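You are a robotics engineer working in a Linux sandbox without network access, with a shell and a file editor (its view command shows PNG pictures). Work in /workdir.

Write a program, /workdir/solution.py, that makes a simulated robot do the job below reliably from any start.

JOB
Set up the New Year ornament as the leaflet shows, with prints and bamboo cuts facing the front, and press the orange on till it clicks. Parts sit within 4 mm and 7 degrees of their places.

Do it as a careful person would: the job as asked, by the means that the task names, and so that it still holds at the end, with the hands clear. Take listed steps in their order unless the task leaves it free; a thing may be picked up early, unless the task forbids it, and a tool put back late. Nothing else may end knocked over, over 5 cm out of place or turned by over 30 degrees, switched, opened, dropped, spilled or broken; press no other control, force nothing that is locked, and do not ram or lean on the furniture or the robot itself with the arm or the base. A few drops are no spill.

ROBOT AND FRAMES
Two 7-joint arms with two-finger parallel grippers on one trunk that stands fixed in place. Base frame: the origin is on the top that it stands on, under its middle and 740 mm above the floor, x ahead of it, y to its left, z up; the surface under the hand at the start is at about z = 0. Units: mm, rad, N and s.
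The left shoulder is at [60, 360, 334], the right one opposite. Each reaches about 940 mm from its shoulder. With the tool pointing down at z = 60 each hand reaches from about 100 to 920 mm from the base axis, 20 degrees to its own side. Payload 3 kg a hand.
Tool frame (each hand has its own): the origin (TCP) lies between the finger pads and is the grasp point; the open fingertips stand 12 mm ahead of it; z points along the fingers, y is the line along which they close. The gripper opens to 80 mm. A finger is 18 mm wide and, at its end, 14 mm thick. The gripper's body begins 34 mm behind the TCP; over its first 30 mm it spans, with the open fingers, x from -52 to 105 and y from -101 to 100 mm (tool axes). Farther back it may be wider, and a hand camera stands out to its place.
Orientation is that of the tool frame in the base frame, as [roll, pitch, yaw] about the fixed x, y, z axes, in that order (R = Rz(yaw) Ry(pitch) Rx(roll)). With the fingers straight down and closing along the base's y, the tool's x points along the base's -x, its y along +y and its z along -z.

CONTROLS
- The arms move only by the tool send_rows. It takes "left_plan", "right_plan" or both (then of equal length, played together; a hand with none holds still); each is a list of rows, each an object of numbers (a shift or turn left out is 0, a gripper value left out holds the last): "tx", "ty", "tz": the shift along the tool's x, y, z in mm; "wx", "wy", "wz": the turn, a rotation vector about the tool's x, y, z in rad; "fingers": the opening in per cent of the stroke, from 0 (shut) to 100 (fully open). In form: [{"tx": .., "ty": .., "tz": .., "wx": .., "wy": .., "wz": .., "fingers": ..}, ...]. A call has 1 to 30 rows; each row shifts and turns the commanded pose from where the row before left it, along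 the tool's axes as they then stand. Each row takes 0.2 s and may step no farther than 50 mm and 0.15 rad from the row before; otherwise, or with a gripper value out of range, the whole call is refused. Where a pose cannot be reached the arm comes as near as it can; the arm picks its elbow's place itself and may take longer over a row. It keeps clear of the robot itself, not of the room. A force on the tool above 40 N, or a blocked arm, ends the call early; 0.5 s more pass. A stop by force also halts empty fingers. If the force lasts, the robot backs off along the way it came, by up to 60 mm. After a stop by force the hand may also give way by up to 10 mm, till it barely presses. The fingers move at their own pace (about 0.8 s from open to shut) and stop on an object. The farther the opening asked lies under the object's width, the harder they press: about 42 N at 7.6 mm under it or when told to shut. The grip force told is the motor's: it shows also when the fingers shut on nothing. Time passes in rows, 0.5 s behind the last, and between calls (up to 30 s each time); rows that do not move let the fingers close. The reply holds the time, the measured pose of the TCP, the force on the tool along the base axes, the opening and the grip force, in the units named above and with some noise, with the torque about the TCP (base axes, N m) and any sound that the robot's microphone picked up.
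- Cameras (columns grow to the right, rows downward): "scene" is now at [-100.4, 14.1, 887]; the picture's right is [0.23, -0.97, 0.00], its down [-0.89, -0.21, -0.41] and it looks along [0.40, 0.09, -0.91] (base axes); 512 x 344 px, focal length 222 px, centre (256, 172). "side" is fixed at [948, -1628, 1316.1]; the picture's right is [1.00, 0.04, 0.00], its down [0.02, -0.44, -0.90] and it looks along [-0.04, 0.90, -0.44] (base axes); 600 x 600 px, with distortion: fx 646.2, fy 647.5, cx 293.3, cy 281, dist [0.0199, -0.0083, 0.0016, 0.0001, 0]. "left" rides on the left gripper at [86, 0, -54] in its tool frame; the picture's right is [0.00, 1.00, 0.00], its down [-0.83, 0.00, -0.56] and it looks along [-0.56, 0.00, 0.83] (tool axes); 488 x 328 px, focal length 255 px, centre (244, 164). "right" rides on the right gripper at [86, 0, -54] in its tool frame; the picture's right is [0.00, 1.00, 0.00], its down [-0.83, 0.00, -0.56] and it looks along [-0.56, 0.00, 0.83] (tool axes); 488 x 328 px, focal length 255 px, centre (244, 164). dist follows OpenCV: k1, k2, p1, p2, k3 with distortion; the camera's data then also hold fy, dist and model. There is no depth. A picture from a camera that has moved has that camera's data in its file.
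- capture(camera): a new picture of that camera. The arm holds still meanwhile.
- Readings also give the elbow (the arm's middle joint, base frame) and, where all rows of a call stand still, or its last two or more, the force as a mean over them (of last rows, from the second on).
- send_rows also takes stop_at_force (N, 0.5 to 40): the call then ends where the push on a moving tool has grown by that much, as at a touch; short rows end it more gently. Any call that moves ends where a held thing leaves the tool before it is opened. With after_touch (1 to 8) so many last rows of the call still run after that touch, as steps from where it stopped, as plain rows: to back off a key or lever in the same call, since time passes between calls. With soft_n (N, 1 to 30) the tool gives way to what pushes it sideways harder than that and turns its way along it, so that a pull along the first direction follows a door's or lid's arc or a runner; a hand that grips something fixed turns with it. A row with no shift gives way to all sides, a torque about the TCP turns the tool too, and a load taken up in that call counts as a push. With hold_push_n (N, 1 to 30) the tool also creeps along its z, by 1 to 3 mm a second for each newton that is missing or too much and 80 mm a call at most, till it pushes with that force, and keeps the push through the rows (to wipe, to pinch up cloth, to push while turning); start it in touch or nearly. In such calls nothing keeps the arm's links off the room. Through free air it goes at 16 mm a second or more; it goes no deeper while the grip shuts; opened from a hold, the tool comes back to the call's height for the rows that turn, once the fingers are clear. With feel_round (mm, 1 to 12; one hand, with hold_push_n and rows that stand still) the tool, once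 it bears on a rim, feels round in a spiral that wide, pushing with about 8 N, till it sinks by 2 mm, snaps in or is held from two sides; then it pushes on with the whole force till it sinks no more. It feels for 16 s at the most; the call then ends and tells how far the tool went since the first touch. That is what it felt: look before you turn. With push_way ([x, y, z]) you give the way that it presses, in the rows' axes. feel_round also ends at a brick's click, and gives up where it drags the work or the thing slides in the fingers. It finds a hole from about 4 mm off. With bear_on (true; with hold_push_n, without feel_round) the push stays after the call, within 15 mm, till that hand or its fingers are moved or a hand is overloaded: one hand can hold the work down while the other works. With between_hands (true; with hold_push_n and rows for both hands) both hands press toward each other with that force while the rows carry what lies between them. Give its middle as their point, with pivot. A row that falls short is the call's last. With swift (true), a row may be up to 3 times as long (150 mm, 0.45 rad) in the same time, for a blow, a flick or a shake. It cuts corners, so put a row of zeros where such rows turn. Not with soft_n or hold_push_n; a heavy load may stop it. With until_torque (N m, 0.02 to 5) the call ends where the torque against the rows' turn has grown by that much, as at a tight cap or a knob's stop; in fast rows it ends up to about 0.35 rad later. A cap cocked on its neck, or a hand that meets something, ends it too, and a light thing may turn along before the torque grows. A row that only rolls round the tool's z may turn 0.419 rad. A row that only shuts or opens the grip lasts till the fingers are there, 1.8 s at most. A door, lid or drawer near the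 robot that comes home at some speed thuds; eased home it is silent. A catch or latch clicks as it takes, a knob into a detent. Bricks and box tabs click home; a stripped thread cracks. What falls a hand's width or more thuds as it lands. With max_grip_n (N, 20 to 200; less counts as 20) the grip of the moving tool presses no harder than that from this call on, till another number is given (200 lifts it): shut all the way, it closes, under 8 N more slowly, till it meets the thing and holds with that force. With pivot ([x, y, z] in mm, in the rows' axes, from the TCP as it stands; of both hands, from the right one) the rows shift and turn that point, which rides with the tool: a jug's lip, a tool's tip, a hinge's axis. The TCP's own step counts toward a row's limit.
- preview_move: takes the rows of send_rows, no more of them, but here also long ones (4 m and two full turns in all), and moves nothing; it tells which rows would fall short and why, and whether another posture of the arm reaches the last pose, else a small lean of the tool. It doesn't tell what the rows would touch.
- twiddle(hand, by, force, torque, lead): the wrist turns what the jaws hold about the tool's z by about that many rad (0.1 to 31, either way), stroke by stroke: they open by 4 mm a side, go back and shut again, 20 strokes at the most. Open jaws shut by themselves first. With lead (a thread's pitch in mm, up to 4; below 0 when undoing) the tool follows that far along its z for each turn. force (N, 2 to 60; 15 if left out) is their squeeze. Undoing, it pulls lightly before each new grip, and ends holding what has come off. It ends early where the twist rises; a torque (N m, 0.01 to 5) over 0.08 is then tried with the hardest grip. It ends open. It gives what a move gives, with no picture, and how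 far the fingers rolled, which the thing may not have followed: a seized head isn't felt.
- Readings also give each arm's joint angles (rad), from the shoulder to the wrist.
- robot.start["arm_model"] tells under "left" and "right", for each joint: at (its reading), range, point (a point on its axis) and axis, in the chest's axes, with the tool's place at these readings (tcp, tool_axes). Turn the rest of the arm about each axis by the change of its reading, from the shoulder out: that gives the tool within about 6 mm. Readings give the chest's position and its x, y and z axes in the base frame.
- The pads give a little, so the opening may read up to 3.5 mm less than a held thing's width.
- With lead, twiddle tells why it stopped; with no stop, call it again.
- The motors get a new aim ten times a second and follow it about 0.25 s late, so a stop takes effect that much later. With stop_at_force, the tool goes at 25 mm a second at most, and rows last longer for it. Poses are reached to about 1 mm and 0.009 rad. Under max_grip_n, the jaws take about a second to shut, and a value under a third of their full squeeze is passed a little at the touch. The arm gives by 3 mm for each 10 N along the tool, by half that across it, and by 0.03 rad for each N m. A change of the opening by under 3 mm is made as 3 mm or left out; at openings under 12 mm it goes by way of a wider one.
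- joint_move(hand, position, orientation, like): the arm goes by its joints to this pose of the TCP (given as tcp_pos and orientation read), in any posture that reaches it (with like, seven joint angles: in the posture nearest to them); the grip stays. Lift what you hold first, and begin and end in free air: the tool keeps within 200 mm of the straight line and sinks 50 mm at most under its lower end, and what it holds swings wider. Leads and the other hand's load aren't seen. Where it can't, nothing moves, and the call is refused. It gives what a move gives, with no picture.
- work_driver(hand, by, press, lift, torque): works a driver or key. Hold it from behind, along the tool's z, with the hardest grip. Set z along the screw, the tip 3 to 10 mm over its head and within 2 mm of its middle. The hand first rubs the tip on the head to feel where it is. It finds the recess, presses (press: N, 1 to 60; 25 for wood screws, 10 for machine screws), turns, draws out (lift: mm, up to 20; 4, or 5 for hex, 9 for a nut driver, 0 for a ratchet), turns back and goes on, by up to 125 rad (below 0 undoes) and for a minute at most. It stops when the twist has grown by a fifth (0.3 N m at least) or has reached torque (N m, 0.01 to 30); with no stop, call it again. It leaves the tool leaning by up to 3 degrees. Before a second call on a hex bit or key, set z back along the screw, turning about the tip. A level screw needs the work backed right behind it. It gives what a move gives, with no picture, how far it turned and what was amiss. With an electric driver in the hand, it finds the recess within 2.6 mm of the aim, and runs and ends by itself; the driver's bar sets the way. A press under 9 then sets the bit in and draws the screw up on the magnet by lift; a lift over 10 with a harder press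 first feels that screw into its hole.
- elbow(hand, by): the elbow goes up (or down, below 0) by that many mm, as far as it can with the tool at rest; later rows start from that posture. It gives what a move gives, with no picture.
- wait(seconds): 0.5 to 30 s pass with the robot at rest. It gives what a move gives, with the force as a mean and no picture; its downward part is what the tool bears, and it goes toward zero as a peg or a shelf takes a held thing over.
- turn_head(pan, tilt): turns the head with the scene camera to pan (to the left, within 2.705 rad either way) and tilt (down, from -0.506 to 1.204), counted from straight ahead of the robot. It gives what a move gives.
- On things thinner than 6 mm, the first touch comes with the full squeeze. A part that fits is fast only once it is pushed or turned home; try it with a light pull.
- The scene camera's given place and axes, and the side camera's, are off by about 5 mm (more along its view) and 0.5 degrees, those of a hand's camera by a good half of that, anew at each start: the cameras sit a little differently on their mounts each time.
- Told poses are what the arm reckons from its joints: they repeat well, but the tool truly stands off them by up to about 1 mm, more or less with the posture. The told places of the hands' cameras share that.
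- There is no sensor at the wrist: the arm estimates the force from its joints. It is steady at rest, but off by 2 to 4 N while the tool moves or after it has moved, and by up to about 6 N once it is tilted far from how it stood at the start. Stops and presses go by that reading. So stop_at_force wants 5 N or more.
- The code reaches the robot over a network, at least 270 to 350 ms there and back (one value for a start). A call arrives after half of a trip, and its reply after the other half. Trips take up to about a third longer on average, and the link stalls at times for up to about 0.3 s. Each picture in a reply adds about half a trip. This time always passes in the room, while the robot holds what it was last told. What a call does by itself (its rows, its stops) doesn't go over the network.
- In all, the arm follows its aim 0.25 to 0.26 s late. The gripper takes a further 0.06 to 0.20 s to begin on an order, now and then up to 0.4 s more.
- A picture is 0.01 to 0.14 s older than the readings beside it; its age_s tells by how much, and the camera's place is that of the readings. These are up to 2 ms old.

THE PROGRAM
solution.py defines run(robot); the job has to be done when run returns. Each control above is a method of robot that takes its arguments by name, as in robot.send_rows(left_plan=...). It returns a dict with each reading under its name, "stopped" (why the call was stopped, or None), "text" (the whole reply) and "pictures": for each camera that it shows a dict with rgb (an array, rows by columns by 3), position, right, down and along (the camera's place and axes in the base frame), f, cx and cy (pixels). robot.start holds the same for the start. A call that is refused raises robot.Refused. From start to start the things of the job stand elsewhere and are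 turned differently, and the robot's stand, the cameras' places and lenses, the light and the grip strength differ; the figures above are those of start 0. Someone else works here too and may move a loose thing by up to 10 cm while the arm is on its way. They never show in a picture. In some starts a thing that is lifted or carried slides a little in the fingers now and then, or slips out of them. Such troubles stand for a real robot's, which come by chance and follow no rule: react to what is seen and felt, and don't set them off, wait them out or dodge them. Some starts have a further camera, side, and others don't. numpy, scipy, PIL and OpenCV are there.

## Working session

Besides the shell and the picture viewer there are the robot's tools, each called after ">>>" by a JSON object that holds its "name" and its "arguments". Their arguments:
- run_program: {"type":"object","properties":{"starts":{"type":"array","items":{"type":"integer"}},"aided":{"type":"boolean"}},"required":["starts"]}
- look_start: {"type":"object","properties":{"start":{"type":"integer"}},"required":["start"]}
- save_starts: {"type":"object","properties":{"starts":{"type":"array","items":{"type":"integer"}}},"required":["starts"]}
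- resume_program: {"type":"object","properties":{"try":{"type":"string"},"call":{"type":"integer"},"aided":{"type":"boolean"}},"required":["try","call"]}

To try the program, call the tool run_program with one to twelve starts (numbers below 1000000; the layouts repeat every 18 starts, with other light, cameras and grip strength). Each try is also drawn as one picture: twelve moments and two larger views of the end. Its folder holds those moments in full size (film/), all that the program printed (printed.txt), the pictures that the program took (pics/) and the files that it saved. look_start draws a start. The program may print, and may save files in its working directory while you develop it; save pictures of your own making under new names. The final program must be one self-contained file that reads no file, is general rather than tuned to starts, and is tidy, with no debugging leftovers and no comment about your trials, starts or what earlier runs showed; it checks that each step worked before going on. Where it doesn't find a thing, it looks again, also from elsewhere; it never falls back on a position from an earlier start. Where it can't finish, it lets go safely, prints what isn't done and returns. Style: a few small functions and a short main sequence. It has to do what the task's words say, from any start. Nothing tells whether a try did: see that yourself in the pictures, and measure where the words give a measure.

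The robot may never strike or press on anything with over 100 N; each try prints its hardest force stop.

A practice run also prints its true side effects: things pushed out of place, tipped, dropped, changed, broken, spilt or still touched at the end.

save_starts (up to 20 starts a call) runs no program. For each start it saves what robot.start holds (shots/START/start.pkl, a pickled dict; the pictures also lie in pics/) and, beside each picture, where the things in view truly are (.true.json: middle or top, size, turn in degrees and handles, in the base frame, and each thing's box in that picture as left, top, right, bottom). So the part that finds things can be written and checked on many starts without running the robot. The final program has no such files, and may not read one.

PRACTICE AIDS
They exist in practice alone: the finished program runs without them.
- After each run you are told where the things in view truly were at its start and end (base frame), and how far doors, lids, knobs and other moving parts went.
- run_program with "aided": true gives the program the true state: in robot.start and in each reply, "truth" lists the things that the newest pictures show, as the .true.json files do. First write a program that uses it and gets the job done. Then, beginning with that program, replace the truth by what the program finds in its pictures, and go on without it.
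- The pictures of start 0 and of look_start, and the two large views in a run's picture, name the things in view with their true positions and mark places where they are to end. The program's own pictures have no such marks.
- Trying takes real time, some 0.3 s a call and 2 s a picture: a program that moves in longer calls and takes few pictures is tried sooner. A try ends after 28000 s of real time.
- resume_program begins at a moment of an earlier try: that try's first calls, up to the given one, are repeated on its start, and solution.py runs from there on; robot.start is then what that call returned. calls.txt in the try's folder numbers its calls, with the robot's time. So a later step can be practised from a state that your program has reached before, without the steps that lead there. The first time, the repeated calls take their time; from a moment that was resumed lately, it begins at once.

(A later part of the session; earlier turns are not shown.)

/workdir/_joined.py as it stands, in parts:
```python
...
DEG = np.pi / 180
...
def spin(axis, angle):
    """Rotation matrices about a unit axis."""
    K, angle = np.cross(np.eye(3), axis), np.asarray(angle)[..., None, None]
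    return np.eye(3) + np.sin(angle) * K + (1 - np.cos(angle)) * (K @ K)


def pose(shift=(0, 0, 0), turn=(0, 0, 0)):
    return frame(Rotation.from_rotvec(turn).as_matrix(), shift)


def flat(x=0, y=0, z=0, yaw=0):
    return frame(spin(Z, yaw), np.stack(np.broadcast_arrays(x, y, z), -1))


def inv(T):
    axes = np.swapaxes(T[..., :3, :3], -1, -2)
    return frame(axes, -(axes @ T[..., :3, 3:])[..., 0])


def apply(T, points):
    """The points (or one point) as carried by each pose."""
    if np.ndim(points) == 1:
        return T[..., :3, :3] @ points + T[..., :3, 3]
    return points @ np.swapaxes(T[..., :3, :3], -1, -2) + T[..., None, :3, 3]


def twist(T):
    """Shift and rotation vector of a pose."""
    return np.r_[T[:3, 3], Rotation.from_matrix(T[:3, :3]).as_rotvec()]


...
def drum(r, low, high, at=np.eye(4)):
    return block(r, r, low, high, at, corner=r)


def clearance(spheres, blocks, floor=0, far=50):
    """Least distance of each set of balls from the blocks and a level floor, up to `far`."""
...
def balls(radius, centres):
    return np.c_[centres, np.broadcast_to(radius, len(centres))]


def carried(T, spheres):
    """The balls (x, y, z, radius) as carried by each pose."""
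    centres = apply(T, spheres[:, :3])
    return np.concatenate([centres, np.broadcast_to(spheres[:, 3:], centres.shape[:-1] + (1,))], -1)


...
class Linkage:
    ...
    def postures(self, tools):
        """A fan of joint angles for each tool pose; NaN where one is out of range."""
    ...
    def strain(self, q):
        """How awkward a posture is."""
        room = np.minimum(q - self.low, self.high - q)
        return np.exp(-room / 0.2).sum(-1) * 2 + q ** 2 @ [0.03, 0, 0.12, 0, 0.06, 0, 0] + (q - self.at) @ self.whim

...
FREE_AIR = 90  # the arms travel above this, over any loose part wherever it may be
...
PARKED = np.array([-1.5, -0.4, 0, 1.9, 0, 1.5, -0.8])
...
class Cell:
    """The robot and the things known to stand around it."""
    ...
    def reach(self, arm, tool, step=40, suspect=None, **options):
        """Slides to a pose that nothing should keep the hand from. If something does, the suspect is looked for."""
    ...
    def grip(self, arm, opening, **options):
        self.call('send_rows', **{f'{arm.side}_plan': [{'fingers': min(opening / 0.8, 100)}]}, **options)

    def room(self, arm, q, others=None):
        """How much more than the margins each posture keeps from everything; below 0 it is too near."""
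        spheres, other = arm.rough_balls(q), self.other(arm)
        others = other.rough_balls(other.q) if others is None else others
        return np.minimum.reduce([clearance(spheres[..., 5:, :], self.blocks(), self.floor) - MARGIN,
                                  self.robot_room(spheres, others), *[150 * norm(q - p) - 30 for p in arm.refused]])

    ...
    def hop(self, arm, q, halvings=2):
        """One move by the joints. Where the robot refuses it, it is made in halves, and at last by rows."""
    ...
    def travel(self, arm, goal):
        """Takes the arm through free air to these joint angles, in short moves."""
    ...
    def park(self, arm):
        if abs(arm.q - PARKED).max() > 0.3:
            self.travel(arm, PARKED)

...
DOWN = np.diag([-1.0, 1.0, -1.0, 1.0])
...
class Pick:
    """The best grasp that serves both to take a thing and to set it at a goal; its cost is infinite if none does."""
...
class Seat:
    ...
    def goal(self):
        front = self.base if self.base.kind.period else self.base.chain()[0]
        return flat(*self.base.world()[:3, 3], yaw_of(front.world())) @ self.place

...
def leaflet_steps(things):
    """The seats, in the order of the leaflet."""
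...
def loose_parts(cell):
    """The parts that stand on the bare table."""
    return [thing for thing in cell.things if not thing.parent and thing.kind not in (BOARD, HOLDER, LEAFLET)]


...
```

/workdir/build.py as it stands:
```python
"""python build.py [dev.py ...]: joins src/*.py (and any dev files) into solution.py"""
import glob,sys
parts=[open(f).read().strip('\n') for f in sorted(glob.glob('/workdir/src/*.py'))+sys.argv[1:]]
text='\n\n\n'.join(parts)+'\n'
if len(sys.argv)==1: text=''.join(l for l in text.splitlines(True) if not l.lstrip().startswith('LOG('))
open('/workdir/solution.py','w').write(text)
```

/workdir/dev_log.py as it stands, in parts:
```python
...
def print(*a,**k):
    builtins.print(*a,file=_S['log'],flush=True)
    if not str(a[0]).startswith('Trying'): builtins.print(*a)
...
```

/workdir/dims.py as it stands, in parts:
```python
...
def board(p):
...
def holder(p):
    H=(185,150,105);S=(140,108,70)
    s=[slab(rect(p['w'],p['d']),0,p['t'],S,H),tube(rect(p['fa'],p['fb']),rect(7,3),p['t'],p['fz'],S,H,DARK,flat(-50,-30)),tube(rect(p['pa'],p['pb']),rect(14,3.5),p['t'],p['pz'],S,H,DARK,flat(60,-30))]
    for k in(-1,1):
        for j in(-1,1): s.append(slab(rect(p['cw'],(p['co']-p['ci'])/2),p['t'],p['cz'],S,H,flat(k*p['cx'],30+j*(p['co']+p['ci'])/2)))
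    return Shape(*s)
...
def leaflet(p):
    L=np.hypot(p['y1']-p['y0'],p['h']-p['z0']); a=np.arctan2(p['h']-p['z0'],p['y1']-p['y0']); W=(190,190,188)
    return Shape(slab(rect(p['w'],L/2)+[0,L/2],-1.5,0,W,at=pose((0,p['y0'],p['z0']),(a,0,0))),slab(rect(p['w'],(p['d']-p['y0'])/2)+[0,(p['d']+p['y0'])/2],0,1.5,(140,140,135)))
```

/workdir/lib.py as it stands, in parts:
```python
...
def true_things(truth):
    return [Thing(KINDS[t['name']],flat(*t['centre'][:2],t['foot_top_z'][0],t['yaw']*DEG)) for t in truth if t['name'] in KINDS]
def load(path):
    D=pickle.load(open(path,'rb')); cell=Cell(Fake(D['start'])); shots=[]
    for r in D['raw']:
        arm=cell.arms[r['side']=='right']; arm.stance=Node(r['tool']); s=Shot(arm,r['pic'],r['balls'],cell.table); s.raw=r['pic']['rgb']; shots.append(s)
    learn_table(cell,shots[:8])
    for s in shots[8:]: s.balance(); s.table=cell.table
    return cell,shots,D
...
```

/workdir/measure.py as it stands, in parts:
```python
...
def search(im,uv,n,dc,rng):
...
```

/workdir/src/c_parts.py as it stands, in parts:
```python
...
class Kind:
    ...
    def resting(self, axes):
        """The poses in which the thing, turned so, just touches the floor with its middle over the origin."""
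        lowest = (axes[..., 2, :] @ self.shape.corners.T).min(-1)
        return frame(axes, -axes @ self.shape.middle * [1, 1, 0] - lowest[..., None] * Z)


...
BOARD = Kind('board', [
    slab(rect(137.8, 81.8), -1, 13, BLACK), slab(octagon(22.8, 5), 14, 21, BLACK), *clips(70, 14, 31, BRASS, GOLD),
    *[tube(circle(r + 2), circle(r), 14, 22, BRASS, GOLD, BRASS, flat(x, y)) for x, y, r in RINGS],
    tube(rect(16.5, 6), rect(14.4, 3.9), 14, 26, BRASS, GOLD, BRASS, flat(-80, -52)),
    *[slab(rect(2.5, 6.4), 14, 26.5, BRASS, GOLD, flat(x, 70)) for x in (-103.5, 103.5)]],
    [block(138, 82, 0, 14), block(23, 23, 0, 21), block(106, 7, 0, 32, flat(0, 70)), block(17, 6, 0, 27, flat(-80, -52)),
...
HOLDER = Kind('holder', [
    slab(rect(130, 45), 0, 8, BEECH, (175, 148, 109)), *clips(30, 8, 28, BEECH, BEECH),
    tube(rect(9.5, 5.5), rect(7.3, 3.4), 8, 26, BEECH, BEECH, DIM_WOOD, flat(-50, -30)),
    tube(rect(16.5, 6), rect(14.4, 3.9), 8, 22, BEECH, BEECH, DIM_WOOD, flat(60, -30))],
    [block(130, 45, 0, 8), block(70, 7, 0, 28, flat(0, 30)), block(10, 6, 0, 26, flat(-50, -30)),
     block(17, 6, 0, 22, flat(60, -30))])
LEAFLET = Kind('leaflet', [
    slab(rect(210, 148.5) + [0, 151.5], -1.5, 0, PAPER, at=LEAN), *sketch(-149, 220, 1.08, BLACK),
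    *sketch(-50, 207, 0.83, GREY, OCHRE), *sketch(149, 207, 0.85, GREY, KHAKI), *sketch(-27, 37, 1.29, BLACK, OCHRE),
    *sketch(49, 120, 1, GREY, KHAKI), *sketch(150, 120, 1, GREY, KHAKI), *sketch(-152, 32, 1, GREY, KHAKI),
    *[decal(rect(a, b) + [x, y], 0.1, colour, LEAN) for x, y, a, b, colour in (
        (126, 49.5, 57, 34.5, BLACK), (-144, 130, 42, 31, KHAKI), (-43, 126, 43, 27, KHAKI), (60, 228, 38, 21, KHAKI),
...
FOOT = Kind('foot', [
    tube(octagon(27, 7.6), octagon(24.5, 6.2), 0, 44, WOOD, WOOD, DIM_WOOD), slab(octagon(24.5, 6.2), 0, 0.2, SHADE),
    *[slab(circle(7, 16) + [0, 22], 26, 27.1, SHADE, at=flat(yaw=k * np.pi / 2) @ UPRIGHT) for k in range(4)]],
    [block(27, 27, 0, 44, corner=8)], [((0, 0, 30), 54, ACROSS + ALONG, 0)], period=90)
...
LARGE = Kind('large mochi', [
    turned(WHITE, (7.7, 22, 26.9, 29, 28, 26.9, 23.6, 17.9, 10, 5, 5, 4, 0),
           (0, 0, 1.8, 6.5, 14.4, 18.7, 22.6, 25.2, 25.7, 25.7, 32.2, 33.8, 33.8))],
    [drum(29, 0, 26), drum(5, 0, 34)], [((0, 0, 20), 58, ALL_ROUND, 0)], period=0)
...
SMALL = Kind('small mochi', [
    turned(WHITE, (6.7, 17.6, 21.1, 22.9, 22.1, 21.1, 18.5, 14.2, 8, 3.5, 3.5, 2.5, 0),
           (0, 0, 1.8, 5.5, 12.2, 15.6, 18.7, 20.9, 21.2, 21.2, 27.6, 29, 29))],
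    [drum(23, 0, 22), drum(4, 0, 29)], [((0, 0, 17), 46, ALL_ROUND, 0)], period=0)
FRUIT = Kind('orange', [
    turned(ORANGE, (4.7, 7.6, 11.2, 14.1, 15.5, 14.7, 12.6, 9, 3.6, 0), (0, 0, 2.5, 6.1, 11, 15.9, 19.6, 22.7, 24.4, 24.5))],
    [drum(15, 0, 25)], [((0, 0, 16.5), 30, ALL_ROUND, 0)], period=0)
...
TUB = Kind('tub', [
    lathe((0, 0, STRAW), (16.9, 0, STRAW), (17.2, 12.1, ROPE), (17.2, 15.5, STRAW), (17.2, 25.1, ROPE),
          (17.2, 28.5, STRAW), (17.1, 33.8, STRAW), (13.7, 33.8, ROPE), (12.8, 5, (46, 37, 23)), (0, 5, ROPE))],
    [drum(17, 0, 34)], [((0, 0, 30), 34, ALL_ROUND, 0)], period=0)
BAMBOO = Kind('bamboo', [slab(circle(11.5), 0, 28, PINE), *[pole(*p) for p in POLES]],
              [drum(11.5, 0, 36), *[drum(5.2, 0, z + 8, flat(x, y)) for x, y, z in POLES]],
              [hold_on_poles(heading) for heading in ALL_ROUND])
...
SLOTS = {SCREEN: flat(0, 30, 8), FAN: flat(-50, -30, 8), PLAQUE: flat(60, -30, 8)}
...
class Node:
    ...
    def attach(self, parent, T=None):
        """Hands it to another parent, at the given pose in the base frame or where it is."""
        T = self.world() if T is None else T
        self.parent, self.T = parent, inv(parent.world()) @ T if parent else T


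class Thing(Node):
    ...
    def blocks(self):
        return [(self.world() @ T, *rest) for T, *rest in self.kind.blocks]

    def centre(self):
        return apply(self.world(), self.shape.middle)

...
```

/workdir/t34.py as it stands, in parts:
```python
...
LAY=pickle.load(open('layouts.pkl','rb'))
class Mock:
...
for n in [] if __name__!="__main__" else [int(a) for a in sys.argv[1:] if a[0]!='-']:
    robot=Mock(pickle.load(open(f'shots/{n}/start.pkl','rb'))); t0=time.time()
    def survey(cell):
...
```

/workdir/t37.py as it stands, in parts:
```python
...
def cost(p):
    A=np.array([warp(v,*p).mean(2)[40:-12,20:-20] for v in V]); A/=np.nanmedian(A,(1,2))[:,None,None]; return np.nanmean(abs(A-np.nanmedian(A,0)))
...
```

```bash
cd /workdir && cat > t112.py <<'E'
import glob,re
tot=0
for f in sorted(glob.glob('runs/*/log.txt')):
    L=[l for l in open(f) if 'guesses' not in l and 'REFUSED' not in l and not l.startswith('Trying')]
    n=sum('gripped' in l for l in L); tot+=n; held=None; out=[]
    for i,l in enumerate(L):
        m=re.match(r'\s*\d+ c(\d+) t\d+ (.*?) gripped \w+ ([\d.]+)',l)
        if m: held=(m[2],int(m[1])) if float(m[3])>1.5 else None
        if 'verify' in l or 'set down' in l: held=None
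        m=re.search(r'TROUBLE the (.*) is not where it was c?(\d*)',l)
        if m:
            ex=[x for x in L[i:i+12] if 'examine' in x]
            out.append(('SLIP' if held and held[0]==m[1] else 'lost',m[1],int(m[2] or 0)-held[1] if held else '',re.sub(r'\s+',' ',ex[0].split('[')[1][:-3]) if ex and held else '')); held=None
    if out: print(f.split('/')[1],n,' | '.join(' '.join(map(str,o)) for o in out[:5]))
print(tot)
E
python t112.py
```

```text
021_start1 12 lost plaque  
021_start10 13 lost large mochi  
021_start13 3 lost large mochi   | lost large mochi  
021_start15 13 lost orange  
021_start16 12 lost tray   | lost plaque  
021_start17 12 lost plaque  
021_start6 12 lost plaque  
021_start8 2 lost screen  
023_start1 13 lost barrel  
023_start12 18 lost foot 26  | SLIP orange 3  | SLIP tub 2 
023_start13 14 SLIP tray 14 
023_start14 15 lost large mochi   | lost large mochi   | lost large mochi   | lost large mochi   | lost large mochi  
023_start3 14 lost tub  
025_start58 15 SLIP small mochi 3  0. -0. 1. 236.4 16.7 0.  | lost tub   | lost plaque  
025_start60 13 lost foot   | lost plaque  
025_start64 13 lost small mochi  
025_start68 24 SLIP small mochi 2  -0.3 -0.4 -0.8 330.9 177.3 25.8 | lost barrel   | lost barrel   | lost barrel   | lost barrel  
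025_start71 13 lost tray  
025_start74 13 lost tub   | SLIP tub 3  -1. 0.1 -0. 384.5 -34.5 31.8 | lost tub  
026_start73 17 lost orange   | SLIP tub 5  -0.5 -0.9 0. 228.6 56.1 18.2 | SLIP tub 4  -1. 0. -0. 377.5 -268.1 16.9
026_start79 14 lost small mochi  
026_start80 13 lost small mochi  
026_start84 16 lost tub  
026_start85 15 SLIP foot 2  0. -0. 1. 481.1 341.2 0.  | lost tray   | SLIP tub 2  -0. 0. 1. 186.6 175.5 0.4
027_start101 16 SLIP small mochi 2  0. -0. 1. 440.2 202.4 -0.  | lost barrel  
027_start102 16 SLIP small mochi 2  -0. -0. 1. 228.4 146.1 0. 
027_start104 7 lost small mochi   | lost small mochi   | lost small mochi   | lost small mochi  
027_start105 16 lost large mochi   | SLIP small mochi 3  -0. -0. 1. 532.7 596.6 0.  | SLIP small mochi 2  0. 0. 1. 524.1 593.4 -0.  | lost small mochi  
027_start107 15 lost orange  
027_start93 18 SLIP tub 4  -1. -0. 0. 563.7 -65.7 17.1 | SLIP tub 7  -0. -0. -1. 297.5 474.8 34. 
027_start94 16 SLIP large mochi 3  -0. 0. -1. 370.5 402. 33.1
027_start96 19 lost small mochi   | SLIP bamboo 3  -0.4 -0.9 -0.1 301.4 -43.2 12.4 | SLIP bamboo 1  -0.4 -0.9 -0. 302. -42.1 12.7 | SLIP bamboo 1  -0.4 -0.9 -0. 297.9 -37.6 11.2 | SLIP bamboo 1  -0.5 -0.8 -0. 301.5 -36.6 10.8
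028_start114 12 lost plaque  
028_start115 15 SLIP large mochi 3  0.1 -0.5 -0.9 328.5 287.4 31.8 | lost small mochi   | SLIP tub 2  0. 0. -1. 157.9 -290.9 34.8
028_start116 15 SLIP tub 2  0.6 0.8 -0. 302. 471.5 18.8
028_start117 13 lost plaque  
1124
```

```bash
cd /workdir && export OMP_NUM_THREADS=1 OPENBLAS_NUM_THREADS=1; sed -n 100,165p src/c_parts.py; cat > t113.py <<'E'
"""where can a fallen part be taken? samples near obstacles"""
from t34 import *
R=np.random.default_rng(int(sys.argv[1])); res=collections.defaultdict(list)
CASES=[(LARGE,151,0),(LARGE,0,0),(SMALL,147,0),(SMALL,0,0),(FRUIT,180,0),(TUB,180,0),(TUB,90,0),(TUB,90,0),(TUB,0,0),(BAMBOO,91,None),(FOOT,90,0)]
t0=time.time()
while time.time()-t0<int(sys.argv[2]):
    k,t,roll=CASES[R.integers(len(CASES))]
    n=R.choice([1,2,4,5,6,8,9,10,13,14,15,16,17]); robot=Mock(pickle.load(open(f'shots/{n}/start.pkl','rb'))); cell=robot.cell=Cell(robot)
    cell.things=true_things(LAY[n]); cell.floor=FREE_AIR; cell.board,cell.holder,cell.leaflet=[[x for x in cell.things if x.kind is kk][0] for kk in(BOARD,HOLDER,LEAFLET)]
    for x in cell.things:
        if x.kind in SLOTS: x.attach(cell.holder)
    for a in cell.arms: cell.hop(a,PARKED)
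    seats=leaflet_steps(cell.things); i=[s.thing.kind for s in seats].index(k); seat=seats[i]; thing=seat.thing
    for s in seats[:i]: s.thing.attach(s.base,s.goal())
    real=[drum(58,0,60)]+[drum(80,0,100,flat(*a.points[0,:2])) for a in cell.arms]
    groups=dict(body=real,leaflet=cell.leaflet.blocks(),holder=cell.holder.blocks(),board=cell.board.blocks()[:1],on=[])
    g=R.choice(list(groups))
    for _ in range(3000):
        c=R.uniform([40,-500],[750,600]) if g!='on' else apply(cell.board.T,R.uniform([-130,-76,0],[130,76,0]))[:2]
        T=flat(*c,14.2*(g=='on'),R.uniform(0,7))@k.resting(spin(X,t*DEG)@spin(Z,R.uniform(0,7) if roll is None else roll*DEG))
        d=carried(T,balls(0,k.shape.dots[:200]))[None]
        if (g=='on' or clearance(d,groups[g],-np.inf)[0]<25) and clearance(d,cell.blocks([thing])+real,-np.inf)[0]>0: break
    else: continue
    thing.attach(None,T); p=Pick(cell,thing)
    if p.cost==np.inf:
        cell.things=[x for x in cell.things if x is thing or x not in loose_parts(cell)]; p=Pick(cell,thing)
    res[g].append((k.name,t,p.cost,clearance(d,groups[g],-np.inf)[0] if g!='on' else 0,apply(inv(cell.board.T),thing.centre())[:2] if g=='on' else c))
for g,v in res.items():
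    print(g,len(v),'fail %.2f'%np.mean([x[2]==np.inf for x in v]))
    print('    ',' | '.join('%s %d gap %.0f %s'%(x[0][:5],x[1],x[3],x[4].round()) for x in v if x[2]==np.inf)[:700])
E
python t113.py 1 200
```

```text
    slab(rect(99.9, 1.9), 0, 124.9, SEPIA, INK), decal(rect(97.7, 60) + [0, 62.4], 2, GILT, UPRIGHT),
    decal(circle(12.2, 16) + [64.3, 102.2], 2.1, RED, UPRIGHT)],
    [block(100, 2, 0, 125)], [((-32, 0, 106), 4, [0], 0), ((32, 0, 106), 4, [180], 0), ((0, 0, 106), 4, ACROSS, 3)])
TRAY = Kind('tray', [
    loft((octagon(0, 0), 0, WOOD), (octagon(22.8, 5), 0, DIM_WOOD), (octagon(22.8, 5), 7.3, DIM_WOOD),
         (octagon(26, 6), 7.3, WOOD), (octagon(50, 16), 7.3, WOOD), (octagon(50, 16), 25, WOOD),
         (octagon(47, 14.2), 25, DIM_WOOD), (octagon(47, 14.2), 11, BEECH), (octagon(0, 0), 11, BEECH)),
    lathe((45, 11.2, RED), (38, 11.2, WHITE), (0, 11.2, WHITE), n=4), slab(circle(6, 16), 11, 21.5, WOOD, at=flat(0, -5)),
    tube(rect(9.5, 5.5), rect(7.35, 3.45), 11, 29, (135, 50, 45), RED, (110, 35, 35), flat(0, 38))],
    [block(50, 50, 8, 25, corner=22, wall=3), block(50, 50, 8, 11, corner=22), drum(6, 0, 21.5, flat(0, -5)),
     block(9.5, 5.5, 11, 29, flat(0, 38)), block(22.8, 22.8, 0, 8, corner=8)],
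    [((0, -5, 25.5), 12, ALL_ROUND, 0.5), ((0, -48.5, 25.5), 3, ACROSS, 0), ((-48.5, 0, 25.5), 3, ALONG, 0),
     ((48.5, 0, 25.5), 3, ALONG, 0), ((0, 0, -2), 45.6, ACROSS + ALONG, 10)])
LARGE = Kind('large mochi', [
    turned(WHITE, (7.7, 22, 26.9, 29, 28, 26.9, 23.6, 17.9, 10, 5, 5, 4, 0),
           (0, 0, 1.8, 6.5, 14.4, 18.7, 22.6, 25.2, 25.7, 25.7, 32.2, 33.8, 33.8))],
    [drum(29, 0, 26), drum(5, 0, 34)], [((0, 0, 20), 58, ALL_ROUND, 0)], period=0)
FAN = Kind('fan', [
    slab(np.vstack([[0, 40], arc(56, 58 * DEG) + [0, 50]]), -1.6, 1.6, RED, at=UPRIGHT), slab(rect(5.9, 2), 0, 50, INK),
    slab(circle(11, 16) + [0, 89], 1, 1.7, GILT, at=UPRIGHT)],
    [block(6, 2, 0, 60), block(30, 1.5, 55, 106), block(48, 1.5, 68, 96)],
    [((0, 0, 88), 3, ACROSS, 0), ((0, 0, 37), 12, ALONG, 10)])
SMALL = Kind('small mochi', [
    turned(WHITE, (6.7, 17.6, 21.1, 22.9, 22.1, 21.1, 18.5, 14.2, 8, 3.5, 3.5, 2.5, 0),
           (0, 0, 1.8, 5.5, 12.2, 15.6, 18.7, 20.9, 21.2, 21.2, 27.6, 29, 29))],
    [drum(23, 0, 22), drum(4, 0, 29)], [((0, 0, 17), 46, ALL_ROUND, 0)], period=0)
FRUIT = Kind('orange', [
    turned(ORANGE, (4.7, 7.6, 11.2, 14.1, 15.5, 14.7, 12.6, 9, 3.6, 0), (0, 0, 2.5, 6.1, 11, 15.9, 19.6, 22.7, 24.4, 24.5))],
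    [drum(15, 0, 25)], [((0, 0, 16.5), 30, ALL_ROUND, 0)], period=0)
FRUIT.shape.colours[FRUIT.shape.faces[..., 2].min(1) > 24] = LEAF  # without edges, as it may point any way
TUB = Kind('tub', [
    lathe((0, 0, STRAW), (16.9, 0, STRAW), (17.2, 12.1, ROPE), (17.2, 15.5, STRAW), (17.2, 25.1, ROPE),
          (17.2, 28.5, STRAW), (17.1, 33.8, STRAW), (13.7, 33.8, ROPE), (12.8, 5, (46, 37, 23)), (0, 5, ROPE))],
    [drum(17, 0, 34)], [((0, 0, 30), 34, ALL_ROUND, 0)], period=0)
BAMBOO = Kind('bamboo', [slab(circle(11.5), 0, 28, PINE), *[pole(*p) for p in POLES]],
              [drum(11.5, 0, 36), *[drum(5.2, 0, z + 8, flat(x, y)) for x, y, z in POLES]],
              [hold_on_poles(heading) for heading in ALL_ROUND])
BARREL = Kind('barrel', [
    lathe((0, 0, CREAM), (14.8, 0, CREAM), (15.9, 10, BROWN), (15.9, 11.8, CREAM), (16.2, 21, CREAM),
          (15.5, 32.7, BROWN), (15.5, 34.7, CREAM), (15, 36, CREAM), (0, 36, CREAM)),
    label(16.4, 36 * DEG, 12.8, 32.2, RED), label(16.6, 21 * DEG, 17, 28.5, BLUSH)],
    [drum(16, 0, 36)], [((0, 0, 30), 32, ALL_ROUND, 0)])
PLAQUE = Kind('plaque', [
    slab(rect(12.9, 2.5), 0, 66, WOOD), decal([(9, 42.3), (8.4, 60.3), (-3.5, 60.3), (-7, 55), (-7, 42.3)], 2.6, SEPIA, UPRIGHT),
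    decal([(5.4, 16.7), (8.5, 24), (8, 35), (-8, 35), (-8.7, 24), (-5.6, 16.7)], 2.6, INK, UPRIGHT)],
    [block(13, 2.5, 0, 66)], [((0, 0, 52), 26, ALONG, 0), ((0, 0, 52), 5, ACROSS, 0)])
PADS = Kind('open pads', [slab(rect(9, 4.5), -5.5, 9.1, PAD, at=flat(y=y)) for y in (-44.5, 44.5)], [])
SLOTS = {SCREEN: flat(0, 30, 8), FAN: flat(-50, -30, 8), PLAQUE: flat(60, -30, 8)}
SHEETS = SCREEN, FAN  # they cannot stand by themselves


class Node:
    """A pose within a parent's; a fit to pictures may adjust it."""

    def __init__(self, T=np.eye(4), parent=None):
        self.T, self.parent = T, parent

    def chain(self):
        return (self.parent.chain() if self.parent else []) + [self]

    def world(self):
        return self.parent.world() @ self.T if self.parent else self.T

    def attach(self, parent, T=None):
        """Hands it to another parent, at the given pose in the base frame or where it is."""
        T = self.world() if T is None else T
board 21 fail 0.05
     large 151 gap 12 [476.  -2.]
holder 26 fail 0.08
     foot 90 gap 10 [357. -91.] | small 147 gap 0 [ 570. -105.]
leaflet 22 fail 0.14
     tub 90 gap 0 [624. 114.] | foot 90 gap 1 [585. 186.] | tub 90 gap 10 [562.  43.]
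on 17 fail 0.24
     small 147 gap 0 [-51. -27.] | tub 90 gap 0 [ -5. -65.] | bambo 91 gap 0 [119.  40.] | tub 180 gap 0 [-54. -11.]
body 25 fail 0.68
     small 147 gap 22 [102. 243.] | tub 90 gap 17 [59. 74.] | large 0 gap 11 [117. 464.] | bambo 91 gap 4 [58. 42.] | tub 90 gap 15 [165. 310.] | tub 90 gap 10 [ 125. -445.] | large 151 gap 3 [ 96. 467.] | foot 90 gap 18 [ 143. -458.] | tub 90 gap 10 [134. 283.] | large 0 gap 24 [ 120. -478.] | small 147 gap 4 [ 139. -425.] | large 151 gap 7 [ 50. 477.] | large 0 gap 21 [131. 469.] | large 0 gap 17 [118. 472.] | tub 90 gap 5 [162. 354.] | orang 180 gap 24 [170. 315.] | small 0 gap 24 [ 134. -257.]
```

```bash
cd /workdir && cat dev_probe.py; cat dev_drop0.py | head -60; tail -3 runs/028_start115/calls.txt; ls runs | head -60 | tr '\n' ' '
```

```text
import pickle
def LOG(*a): pass
def rows_for(start,tools):
    rows=[]
    for T in tools:
        rows.append(dict(zip(('tx','ty','tz','wx','wy','wz'),twist(inv(start)@T).tolist()))); start=T
    return rows
def run(robot):
    cell=Cell(robot); L,R=cell.arms; out=dict(probes=[])
    for arm in cell.arms:
        cell.grip(arm, 45); cell.reach(arm, flat(z=max(0, 380 - arm.aim[2, 3])) @ arm.aim)
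    for arm in cell.arms: cell.park(arm)
    cell.floor=170; rng=np.random.default_rng(int(abs(robot.start['left_tcp_pos'][0])))
    for k in range(36):
        arm=cell.arms[k//9%2]; other=cell.other(arm)
        if k%9==0:
            cell.park(other)
            if k>=18: cell.travel(other,PARKED+[-0.9,0,0,0,0,0,0])
        owner=other if k%3 else arm
        centre=owner.points[0,:2]; side=np.sign(centre[1])
        az=-side*rng.uniform(5,65); w=np.array([np.cos(az*DEG),np.sin(az*DEG),0])
        heading=az+rng.choice([0,0,rng.uniform(-180,180),rng.uniform(-60,60)]); pitch=rng.choice([0,rng.uniform(-45,45),rng.uniform(0,35)])
        tool=lambda d,z: flat(*(np.r_[centre,z]+w*d),heading*DEG)@pose(turn=(0,-pitch*DEG,0))@DOWN
        far=400
        Q=arm.postures(np.array([tool(far,250),tool(300,60)])); cost=np.nan_to_num(arm.strain(Q).max(0),nan=np.inf)+1000*(cell.room(arm,np.nan_to_num(Q[0]))<0)
        if cost.min()>100: continue
        try: cell.travel(arm,Q[0,cost.argmin()])
        except Trouble as e: print('no',k,e); continue
        for z in (10,45,90,150):
            ds=[far,*np.linspace(380,128,29)]; tools=[tool(d,z) for d in ds]
            try: r=robot.preview_move(**{arm.side+'_plan':rows_for(arm.aim,tools)})
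            except robot.Refused as e: print('refused',e); continue
            out['probes'].append(dict(side=arm.side,own=owner is arm,az=az,heading=heading,pitch=pitch,z=z,tools=tools,text=r['text'],q=arm.q,oq=other.q,ds=ds))
    pickle.dump(out,open('probe.pkl','wb'))
def _tilted(cell,arm,spot,tilts,low):
    thing=arm.load; best=None
    for tilt in tilts:
        for yaw in DICE.permutation(12)*30:
            for az in DICE.permutation(12)*30:
                R=spin(Z,yaw*DEG)@spin(spin(Z,az*DEG)@X,tilt*DEG); z=low-(thing.shape.corners@R[2]).min()
                G=frame(R,np.r_[spot[:2]-(R@thing.shape.middle)[:2],z]); tool=G@inv(thing.T)
                if tool[2,2]>(0.3 if low>200 else -0.3): continue
                Q=arm.postures(tool); Q=Q[np.isfinite(Q).all(1)]
                if not len(Q): continue
                Q=Q[np.argsort(arm.strain(Q)+norm(Q-arm.q))[:6]]; Q=Q[cell.room(arm,Q)>0]
                if len(Q): return Q[0]
    raise NoWay('no tilted pose')
def _drop(cell,thing,under,tilt):
    pick=Pick(cell,thing)
    if tilt>60 or under:
        c=pick.taking.cost+(60*DEG-abs(np.arcsin(grasps(thing.kind,False)[0][:,2,0])))*8+grasps(thing.kind,False)[2]; a,k=np.unravel_index(c.argmin(),c.shape); H=grasps(thing.kind,False)
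        pick.arm,pick.q,pick.hold,pick.width,pick.opening=cell.arms[a],pick.taking.q[a,k],H[0][k],H[1][k],pick.taking.opening[k]
    if pick.cost==np.inf: return
    take(cell,pick); arm=pick.arm; s=np.sign(arm.points[0,1])
    if under:
        try:
            cell.travel(arm,_tilted(cell,arm,np.array([400,s*60.]),(130,115,100,85),260))
            c=thing.centre(); o=cell.aim_camera([cell.other(arm)],c,(130,170,220),(20,40,60,75),lambda w:6*w@thing.world()[:3,2],[thing],arm.rough_balls(arm.q))
            if o: LOG('under',cell,thing,cell.shoot(o,arm))
        except NoWay as e: _p('under failed',e)
        cell.make_way(arm)
    spot=np.array([DICE.uniform(220,480),s*DICE.uniform(-50,420)])
    for more in range(0,200,20):
        try: q=_tilted(cell,arm,spot,(tilt,tilt*.7,tilt*.4,0),112+more); break
        except NoWay: pass
    cell.travel(arm,q); T=thing.world(); arm.load=None; thing.attach(None,flat(*arm.tool[:2,3])); cell.things.remove(thing)
    cell.grip(arm,arm.width+14); cell.grip(arm,0); _p('dropped',thing.name,T[:3,3],'tilt %.0f'%(np.arccos(T[2,2])/DEG)); cell.grip(arm,60)
    old=[u for u in _S['truth'] if _NAMES.get(u['name'],u['name'])==thing.name]
    far=two_views(cell,thing,(350,420)); new=[u for u in _S['truth'] if _NAMES.get(u['name'],u['name'])==thing.name and all(u['centre']!=v['centre'] for v in old)]
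    cell.things.append(thing); LOG('far',cell,thing,far); cell.things.remove(thing)
    if new:
        u=new[0]; _p('truth',u); thing.T=flat(*u['centre'][:2],u['centre'][2]-thing.shape.middle[2]); near=two_views(cell,thing,(220,280,340))
        cell.things.append(thing); LOG('near',cell,thing,near); cell.things.remove(thing)
def _run(robot):
    global DICE
    cell=Cell(robot); persist(cell,survey,tries=2); seed=int(robot.start['left_tcp_pos'][0]*10); DICE=np.random.default_rng(seed); mode=seed%3; _p('mode',mode)
    seats=leaflet_steps(cell.things); order=[seats[k].thing for k in DICE.permutation(13) if k!=1]+[seats[1].thing]
    for thing in order:
        for attempt in range(2):
            try:
                for arm in cell.arms: cell.rise(arm)
                _drop(cell,thing,mode==0 and thing.kind not in (BAMBOO,*SLOTS),0 if mode==1 else DICE.uniform(20,120)); break
            except Trouble as e:
                _p('failed',thing.name,e)
                for arm in cell.arms:
                    if arm.load: arm.load.attach(None); cell.things.remove(arm.load); arm.load=None; cell.grip(arm,70)
                if thing not in cell.things: break
                try: find_again(cell,thing) if isinstance(e,Lost) and not thing.parent and 0 else None
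                except Trouble: break
739 1579.1 s joint_move
740 1582.2 s joint_move
741 1584.3 s joint_move
002_start5 003_start6 004_start6 005_start12 006_start4 007_start9 008_start14 011_start4 012_start4 013_start0 014_start0 015_start1 015_start14 015_start2 015_start3 015_start35 015_start5 015_start53 015_start54 016_start3 017_start3 017_start4 018_start4 018_start6 019_start10 019_start11 019_start13 019_start15 019_start16 019_start17 019_start24 019_start27 019_start6 019_start7 019_start8 019_start9 020_start1 020_start10 020_start13 020_start4 020_start8 021_start1 021_start10 021_start13 021_start15 021_start16 021_start17 021_start4 021_start6 021_start8 021_start9 022_start7 023_start0 023_start1 023_start11 023_start12 023_start13 023_start14 023_start16 023_start2 
```

```bash
cd /workdir && cat > dev_probe2.py <<'E'
import re
def LOG(*a): pass
def rows_for(start,tools):
    rows=[]
    for T in tools:
        rows.append(dict(zip(('tx','ty','tz','wx','wy','wz'),twist(inv(start)@T).tolist()))); start=T
    return rows
def run(robot):
    cell=Cell(robot); L,R=cell.arms; first=True
    for arm in cell.arms:
        cell.grip(arm, 45); cell.reach(arm, flat(z=max(0, 380 - arm.aim[2, 3])) @ arm.aim)
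    for arm in cell.arms: cell.park(arm)
    cell.floor=170
    for arm,centre,azs in ((L,R.points[0,:2],(20,45,70)),(L,np.zeros(2),(-50,0,50)),(L,L.points[0,:2],(-60,-30,0,30,60,90))):
      for az in azs:
        for pitch in (40,20):
          w=np.array([np.cos(az*DEG),np.sin(az*DEG),0])
          tool=lambda d,z: flat(*(np.r_[centre,z]+w*d),az*DEG)@pose(turn=(0,pitch*DEG,0))@DOWN if pitch>30 else flat(*(np.r_[centre,z]+w*d),(az+180)*DEG)@pose(turn=(0,-pitch*DEG,0))@DOWN
          far=260
          Q=arm.postures(np.array([tool(far,250),tool(130,20)])); cost=np.nan_to_num(arm.strain(Q).max(0),nan=np.inf)+1000*(cell.room(arm,np.nan_to_num(Q[0]))<0)
          if cost.min()>100: print(centre,az,pitch,'no posture'); continue
          try: cell.travel(arm,Q[0,cost.argmin()])
          except Trouble as e: print('no',e); continue
          for z in (18,60):
            ds=[far,200,*np.linspace(165,57,28)]; tools=[tool(d,z) for d in ds]
            r=robot.preview_move(**{arm.side+'_plan':rows_for(arm.aim,tools)})
            if first: print(r['text'][:700]); first=False
            m=re.search(r'[Rr]ows? (\d+)',r['text'])
            print(centre.round(),az,pitch,'z',z,'way',tools[0][:3,2].round(1),'first short at',ds[int(m[1])-1] if m else None,r['text'][m.start():m.start()+90] if m else '')
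    raise SystemError
E
python build.py dev_probe2.py
```

```text
(no output)
```

>>> {"name": "run_program", "arguments": {"starts": [7], "aided": true}}

```text
start 7: the program crashed; ended at 111 s after 70 calls; force stops 0; side effects: none; picture: runs/029_start7/film.png
truly, at the start (base frame, mm): lacquer board middle [166.0, 121.0, 16.0], turned -84.0 degrees; offering stand foot middle [466.0, 154.0, 22.0], turned -58.0 degrees; offering tray middle [214.0, 490.0, 15.0], turned 96.0 degrees; large mochi middle [446.0, 266.0, 17.0], turned -87.0 degrees; small mochi middle [335.0, 302.0, 15.0], turned 165.0 degrees; straw tub middle [62.0, -176.0, 17.0], turned 149.0 degrees; bamboo bundle middle [231.0, -65.0, 50.0], turned -49.0 degrees; straw tub middle [151.0, -222.0, 17.0], turned 111.0 degrees; bamboo bundle middle [251.0, -254.0, 50.0], turned -151.0 degrees; gold screen middle [457.0, -226.0, 71.0], turned -73.0 degrees; red fan middle [384.0, -196.0, 61.0], turned -73.0 degrees; greeting plaque middle [417.0, -301.0, 41.0], turned -73.0 degrees; toy orange middle [292.0, 385.0, 12.0], turned -166.0 degrees; ornament holder middle [428.0, -235.0, 14.0], turned -73.0 degrees; leaflet middle [653.0, 215.0, 133.0], turned -94.0 degrees
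truly, at the end (base frame, mm): lacquer board middle [166.0, 121.0, 16.0], turned -84.0 degrees; offering stand foot middle [466.0, 154.0, 22.0], turned -58.0 degrees; offering tray middle [214.0, 490.0, 15.0], turned 96.0 degrees; large mochi middle [446.0, 266.0, 17.0], turned -87.0 degrees; small mochi middle [335.0, 302.0, 15.0], turned 165.0 degrees; straw tub middle [62.0, -176.0, 17.0], turned 149.0 degrees; bamboo bundle middle [231.0, -65.0, 50.0], turned -49.0 degrees; straw tub middle [151.0, -222.0, 17.0], turned 111.0 degrees; bamboo bundle middle [251.0, -254.0, 50.0], turned -151.0 degrees; gold screen middle [457.0, -226.0, 71.0], turned -73.0 degrees; red fan middle [384.0, -196.0, 61.0], turned -73.0 degrees; greeting plaque middle [417.0, -301.0, 41.0], turned -73.0 degrees; toy orange middle [292.0, 385.0, 12.0], turned -166.0 degrees
 [-0.3  0.  -0.9] first short at None 
[0. 0.] 50 40 no posture
[0. 0.] 50 20 no posture
[ 60. 360.] -60 40 z 18 way [-0.3  0.6 -0.8] first short at 141.0 row 9, 10, 11, 12, 13, 14, 15, 16, 17, 18, 19, 20, 21, 22, 23, 24, 25, 26, 27, 28, 29, 30 
[ 60. 360.] -60 40 z 60 way [-0.3  0.6 -0.8] first short at 113.0 row 16, 17, 18, 19, 20, 21, 22, 23, 24, 25, 26, 27, 28, 29, 30 (row 16: the arm would meet
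[ 59.856 359.924] -60 20 no posture
[ 60. 360.] -30 40 z 18 way [-0.6  0.3 -0.8] first short at 145.0 row 8, 9, 10, 11, 12, 13, 14, 15, 16, 17, 18, 19, 20, 21, 22, 23, 24, 25, 26, 27, 28, 29, 
[ 60. 360.] -30 40 z 60 way [-0.6  0.3 -0.8] first short at 113.0 row 16, 17, 18, 19, 20, 21, 22, 23, 24, 25, 26, 27, 28, 29, 30 (row 16: the arm would meet
[ 59.856 359.924] -30 20 no posture
[ 60. 360.] 0 40 z 18 way [-0.6  0.  -0.8] first short at 141.0 row 9, 10, 11, 12, 13, 14, 15, 16, 17, 18, 19, 20, 21, 22, 23, 24, 25, 26, 27, 28, 29, 30 
[ 60. 360.] 0 40 z 60 way [-0.6  0.  -0.8] first short at 121.0 row 14, 15, 16, 17, 18, 19, 20, 21, 22, 23, 24, 25, 26, 27, 28, 29, 30 (row 14: the arm wo
[ 59.856 359.924] 0 20 no posture
[ 60. 360.] 30 40 z 18 way [-0.6 -0.3 -0.8] first short at 137.0 row 10, 11, 12, 13, 14, 15, 16, 17, 18, 19, 20, 21, 22, 23, 24, 25, 26, 27, 28, 29, 30 (ro
[ 60. 360.] 30 40 z 60 way [-0.6 -0.3 -0.8] first short at 121.0 row 14, 15, 16, 17, 18, 19, 20, 21, 22, 23, 24, 25, 26, 27, 28, 29, 30 (row 14: the arm wo
[ 59.856 359.924] 30 20 no posture
[ 60. 360.] 60 40 z 18 way [-0.3 -0.6 -0.8] first short at 133.0 row 11, 12, 13, 14, 15, 16, 17, 18, 19, 20, 21, 22, 23, 24, 25, 26, 27, 28, 29, 30 (row 11
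[ 60. 360.] 60 40 z 60 way [-0.3 -0.6 -0.8] first short at 121.0 row 14, 15, 16, 17, 18, 19, 20, 21, 22, 23, 24, 25, 26, 27, 28, 29, 30 (row 14: the arm wo
[ 59.856 359.924] 60 20 no posture
[ 60. 360.] 90 40 z 18 way [-0.  -0.6 -0.8] first short at 129.0 row 12, 13, 14, 15, 16, 17, 18, 19, 20, 21, 22, 23, 24, 25, 26, 27, 28, 29, 30 (row 12: th
[ 60. 360.] 90 40 z 60 way [-0.  -0.6 -0.8] first short at 121.0 row 14, 15, 16, 17, 18, 19, 20, 21, 22, 23, 24, 25, 26, 27, 28, 29, 30 (row 14: the arm wo
[ 59.856 359.924] 90 20 no posture
Traceback (most recent call last):
  File "solution.py", line 2007, in run
    raise SystemError
SystemError
```

```bash
cd /workdir && python build.py dev_log.py; grep -v "no posture" runs/029_start7/printed.txt | sed -E 's/(row [0-9]+)(, [0-9]+)+/\1../' | cut -c1-330 | head -24
```

```text
left hand would fall short: row 9.. (row 9: the arm would meet the robot's body; short by 5.0 mm and 0.0 rad; no clear posture reaches the last pose from here)
[  60. -360.] 20 40 z 18 way [-0.6 -0.2 -0.8] first short at 141.0 row 9.. 
[  60. -360.] 20 40 z 60 way [-0.6 -0.2 -0.8] first short at 117.0 row 15.. (row 15: the arm would 
[  60. -360.] 20 20 z 18 way [-0.3 -0.1 -0.9] first short at 133.0 row 11.. (row 11
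[  60. -360.] 20 20 z 60 way [-0.3 -0.1 -0.9] first short at 133.0 row 11.. (row 11
[  60. -360.] 45 40 z 18 way [-0.5 -0.5 -0.8] first short at 141.0 row 9.. 
[  60. -360.] 45 40 z 60 way [-0.5 -0.5 -0.8] first short at 113.0 row 16.. (row 16: the arm would meet
[  60. -360.] 45 20 z 18 way [-0.2 -0.2 -0.9] first short at 133.0 row 11.. (row 11
[  60. -360.] 45 20 z 60 way [-0.2 -0.2 -0.9] first short at 133.0 row 11.. (row 11
[  60. -360.] 70 40 z 18 way [-0.2 -0.6 -0.8] first short at 141.0 row 9.. 
[  60. -360.] 70 40 z 60 way [-0.2 -0.6 -0.8] first short at 113.0 row 16.. (row 16: the arm would meet
[  60. -360.] 70 20 z 18 way [-0.1 -0.3 -0.9] first short at 133.0 row 11.. (row 11
[  60. -360.] 70 20 z 60 way [-0.1 -0.3 -0.9] first short at 133.0 row 11.. (row 11
[0. 0.] 0 40 z 18 way [-0.6  0.  -0.8] first short at None 
[0. 0.] 0 40 z 60 way [-0.6  0.  -0.8] first short at None 
[0. 0.] 0 20 z 18 way [-0.3  0.  -0.9] first short at 65.0 row 28.. (row 28: the arm would meet the robot's body; short by 4.0 mm and 0.0 rad; 
[0. 0.] 0 20 z 60 way [-0.3  0.  -0.9] first short at None 
[ 60. 360.] -60 40 z 18 way [-0.3  0.6 -0.8] first short at 141.0 row 9.. 
[ 60. 360.] -60 40 z 60 way [-0.3  0.6 -0.8] first short at 113.0 row 16.. (row 16: the arm would meet
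[ 60. 360.] -30 40 z 18 way [-0.6  0.3 -0.8] first short at 145.0 row 8.., 
[ 60. 360.] -30 40 z 60 way [-0.6  0.3 -0.8] first short at 113.0 row 16.. (row 16: the arm would meet
[ 60. 360.] 0 40 z 18 way [-0.6  0.  -0.8] first short at 141.0 row 9.. 
[ 60. 360.] 0 40 z 60 way [-0.6  0.  -0.8] first short at 121.0 row 14.. (row 14: the arm wo
[ 60. 360.] 30 40 z 18 way [-0.6 -0.3 -0.8] first short at 137.0 row 10.. (ro
```

```bash
cd /workdir && cat > dev_probe2.py <<'E'
import re,pickle
def LOG(*a): pass
def rows_for(start,tools):
    rows=[]
    for T in tools:
        rows.append(dict(zip(('tx','ty','tz','wx','wy','wz'),twist(inv(start)@T).tolist()))); start=T
    return rows
def run(robot):
    cell=Cell(robot); L,R=cell.arms; out=[]
    for arm in cell.arms:
        cell.grip(arm, 45); cell.reach(arm, flat(z=max(0, 380 - arm.aim[2, 3])) @ arm.aim)
    for arm in cell.arms: cell.park(arm)
    cell.floor=170; arm=L; centre=R.points[0,:2]
    for az,opening,turn,pitch in [(35,45,180,-p) for p in (10,20,30,40,50)]+[(35,45,0,p) for p in (30,50,60)]+[(35,70,180,-30),(35,25,180,-30),(35,45,150,-30),(70,45,180,-30)]:
          cell.grip(arm,opening)
          w=np.array([np.cos(az*DEG),np.sin(az*DEG),0])
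          tool=lambda d,z: flat(*(np.r_[centre,z]+w*d),(az+turn)*DEG)@pose(turn=(0,pitch*DEG,0))@DOWN
          far=260
          Q=arm.postures(np.array([tool(far,280),tool(130,20)])); cost=np.nan_to_num(arm.strain(Q).max(0),nan=np.inf)+1000*(cell.room(arm,np.nan_to_num(Q[0]))<0)
          if cost.min()>100: print(centre,az,pitch,'no posture'); continue
          try: cell.travel(arm,Q[0,cost.argmin()])
          except Trouble as e: print('no',e); continue
          line=[]
          for z in (10,18,24,30,36,42,50):
            ds=[far,200,*np.linspace(163,96,28)]; tools=[tool(d,z) for d in ds]
            r=robot.preview_move(**{arm.side+'_plan':rows_for(arm.aim,tools)})
            m=re.search(r'[Rr]ows? (\d+)',r['text'])
            line.append(round(ds[int(m[1])-2]) if m else 0)
            if m: out.append((tools[int(m[1])-2],opening,pitch,z))
          print(az,opening,turn,pitch,line)
    pickle.dump(out,open('probe.pkl','wb'))
    raise SystemError
E
python build.py dev_probe2.py
```

```text
(no output)
```

>>> {"name": "resume_program", "arguments": {"try": "029_start7", "call": 1}}

```text
start 7: the program crashed; ended at 2 s after 0 calls; force stops 0; side effects: none; picture: runs/030_start7/film.png
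truly, at the start (base frame, mm): lacquer board middle [166.0, 121.0, 16.0], turned -84.0 degrees; offering stand foot middle [466.0, 154.0, 22.0], turned -58.0 degrees; offering tray middle [214.0, 490.0, 15.0], turned 96.0 degrees; large mochi middle [446.0, 266.0, 17.0], turned -87.0 degrees; small mochi middle [335.0, 302.0, 15.0], turned 165.0 degrees; straw tub middle [62.0, -176.0, 17.0], turned 149.0 degrees; bamboo bundle middle [231.0, -65.0, 50.0], turned -49.0 degrees; straw tub middle [151.0, -222.0, 17.0], turned 111.0 degrees; bamboo bundle middle [251.0, -254.0, 50.0], turned -151.0 degrees; gold screen middle [457.0, -226.0, 71.0], turned -73.0 degrees; red fan middle [384.0, -196.0, 61.0], turned -73.0 degrees; greeting plaque middle [417.0, -301.0, 41.0], turned -73.0 degrees; toy orange middle [292.0, 385.0, 12.0], turned -166.0 degrees; ornament holder middle [428.0, -235.0, 14.0], turned -73.0 degrees; leaflet middle [653.0, 215.0, 133.0], turned -94.0 degrees
truly, at the end (base frame, mm): lacquer board middle [166.0, 121.0, 16.0], turned -84.0 degrees; offering stand foot middle [466.0, 154.0, 22.0], turned -58.0 degrees; offering tray middle [214.0, 490.0, 15.0], turned 96.0 degrees; large mochi middle [446.0, 266.0, 17.0], turned -87.0 degrees; small mochi middle [335.0, 302.0, 15.0], turned 165.0 degrees; straw tub middle [62.0, -176.0, 17.0], turned 149.0 degrees; bamboo bundle middle [231.0, -65.0, 50.0], turned -49.0 degrees; straw tub middle [151.0, -222.0, 17.0], turned 111.0 degrees; bamboo bundle middle [251.0, -254.0, 50.0], turned -151.0 degrees; gold screen middle [457.0, -226.0, 71.0], turned -73.0 degrees; red fan middle [384.0, -196.0, 61.0], turned -73.0 degrees; greeting plaque middle [417.0, -301.0, 41.0], turned -73.0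 degrees; toy orange middle [292.0, 385.0, 12.0], turned -166.0 degrees; ornament holder middle [428.0, -235.0, 14.0], turned -73.0 degrees; leaflet middle [653.0, 215.0, 133.0], turned -94.0 degrees
Traceback (most recent call last):
  File "solution.py", line 1986, in run
    cell=Cell(robot); L,R=cell.arms; out=[]
  File "solution.py", line 828, in __init__
    self.arms = [Arm(robot.start, side) for side in ('left', 'right')]
                 ~~~^^^^^^^^^^^^^^^^^^^
  File "solution.py", line 778, in __init__
    picture = start['pictures'][side]
              ~~~~~~~~~~~~~~~~~^^^^^^
KeyError: 'left'
```

>>> {"name": "run_program", "arguments": {"starts": [7], "aided": true}}

```text
start 7: the program crashed; ended at 111 s after 124 calls; force stops 0; side effects: none; picture: runs/031_start7/film.png
truly, at the start (base frame, mm): lacquer board middle [166.0, 121.0, 16.0], turned -84.0 degrees; offering stand foot middle [466.0, 154.0, 22.0], turned -58.0 degrees; offering tray middle [214.0, 490.0, 15.0], turned 96.0 degrees; large mochi middle [446.0, 266.0, 17.0], turned -87.0 degrees; small mochi middle [335.0, 302.0, 15.0], turned 165.0 degrees; straw tub middle [62.0, -176.0, 17.0], turned 149.0 degrees; bamboo bundle middle [231.0, -65.0, 50.0], turned -49.0 degrees; straw tub middle [151.0, -222.0, 17.0], turned 111.0 degrees; bamboo bundle middle [251.0, -254.0, 50.0], turned -151.0 degrees; gold screen middle [457.0, -226.0, 71.0], turned -73.0 degrees; red fan middle [384.0, -196.0, 61.0], turned -73.0 degrees; greeting plaque middle [417.0, -301.0, 41.0], turned -73.0 degrees; toy orange middle [292.0, 385.0, 12.0], turned -166.0 degrees; ornament holder middle [428.0, -235.0, 14.0], turned -73.0 degrees; leaflet middle [653.0, 215.0,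 133.0], turned -94.0 degrees
truly, at the end (base frame, mm): lacquer board middle [166.0, 121.0, 16.0], turned -84.0 degrees; offering stand foot middle [466.0, 154.0, 22.0], turned -58.0 degrees; offering tray middle [214.0, 490.0, 15.0], turned 96.0 degrees; large mochi middle [446.0, 266.0, 17.0], turned -87.0 degrees; small mochi middle [335.0, 302.0, 15.0], turned 165.0 degrees; straw tub middle [62.0, -176.0, 17.0], turned 149.0 degrees; bamboo bundle middle [231.0, -65.0, 50.0], turned -49.0 degrees; straw tub middle [151.0, -222.0, 17.0], turned 111.0 degrees; bamboo bundle middle [251.0, -254.0, 50.0], turned -151.0 degrees; gold screen middle [457.0, -226.0, 71.0], turned -73.0 degrees; red fan middle [384.0, -196.0, 61.0], turned -73.0 degrees; greeting plaque middle [417.0, -301.0, 41.0], turned -73.0 degrees; toy orange middle [292.0, 385.0, 12.0], turned -166.0 degrees; ornament holder middle [428.0, -235.0, 14.0], turned -73.0 degrees
35 45 180 -10 [146, 146, 146, 146, 146, 146, 146]
35 45 180 -20 [136, 136, 136, 136, 136, 136, 136]
35 45 180 -30 [126, 126, 126, 126, 126, 126, 126]
35 45 180 -40 [113, 113, 113, 113, 116, 116, 116]
35 45 180 -50 [103, 103, 103, 111, 116, 116, 116]
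35 45 0 30 [200, 200, 200, 200, 200, 163, 163]
35 45 0 50 [128, 128, 128, 128, 128, 128, 116]
35 45 0 60 [108, 108, 108, 113, 116, 116, 116]
35 70 180 -30 [126, 126, 126, 126, 126, 126, 126]
35 25 180 -30 [126, 126, 126, 126, 126, 126, 126]
35 45 150 -30 [131, 131, 131, 131, 131, 131, 131]
70 45 180 -30 [126, 126, 126, 126, 126, 126, 126]
Traceback (most recent call last):
  File "solution.py", line 2009, in run
    raise SystemError
SystemError
```

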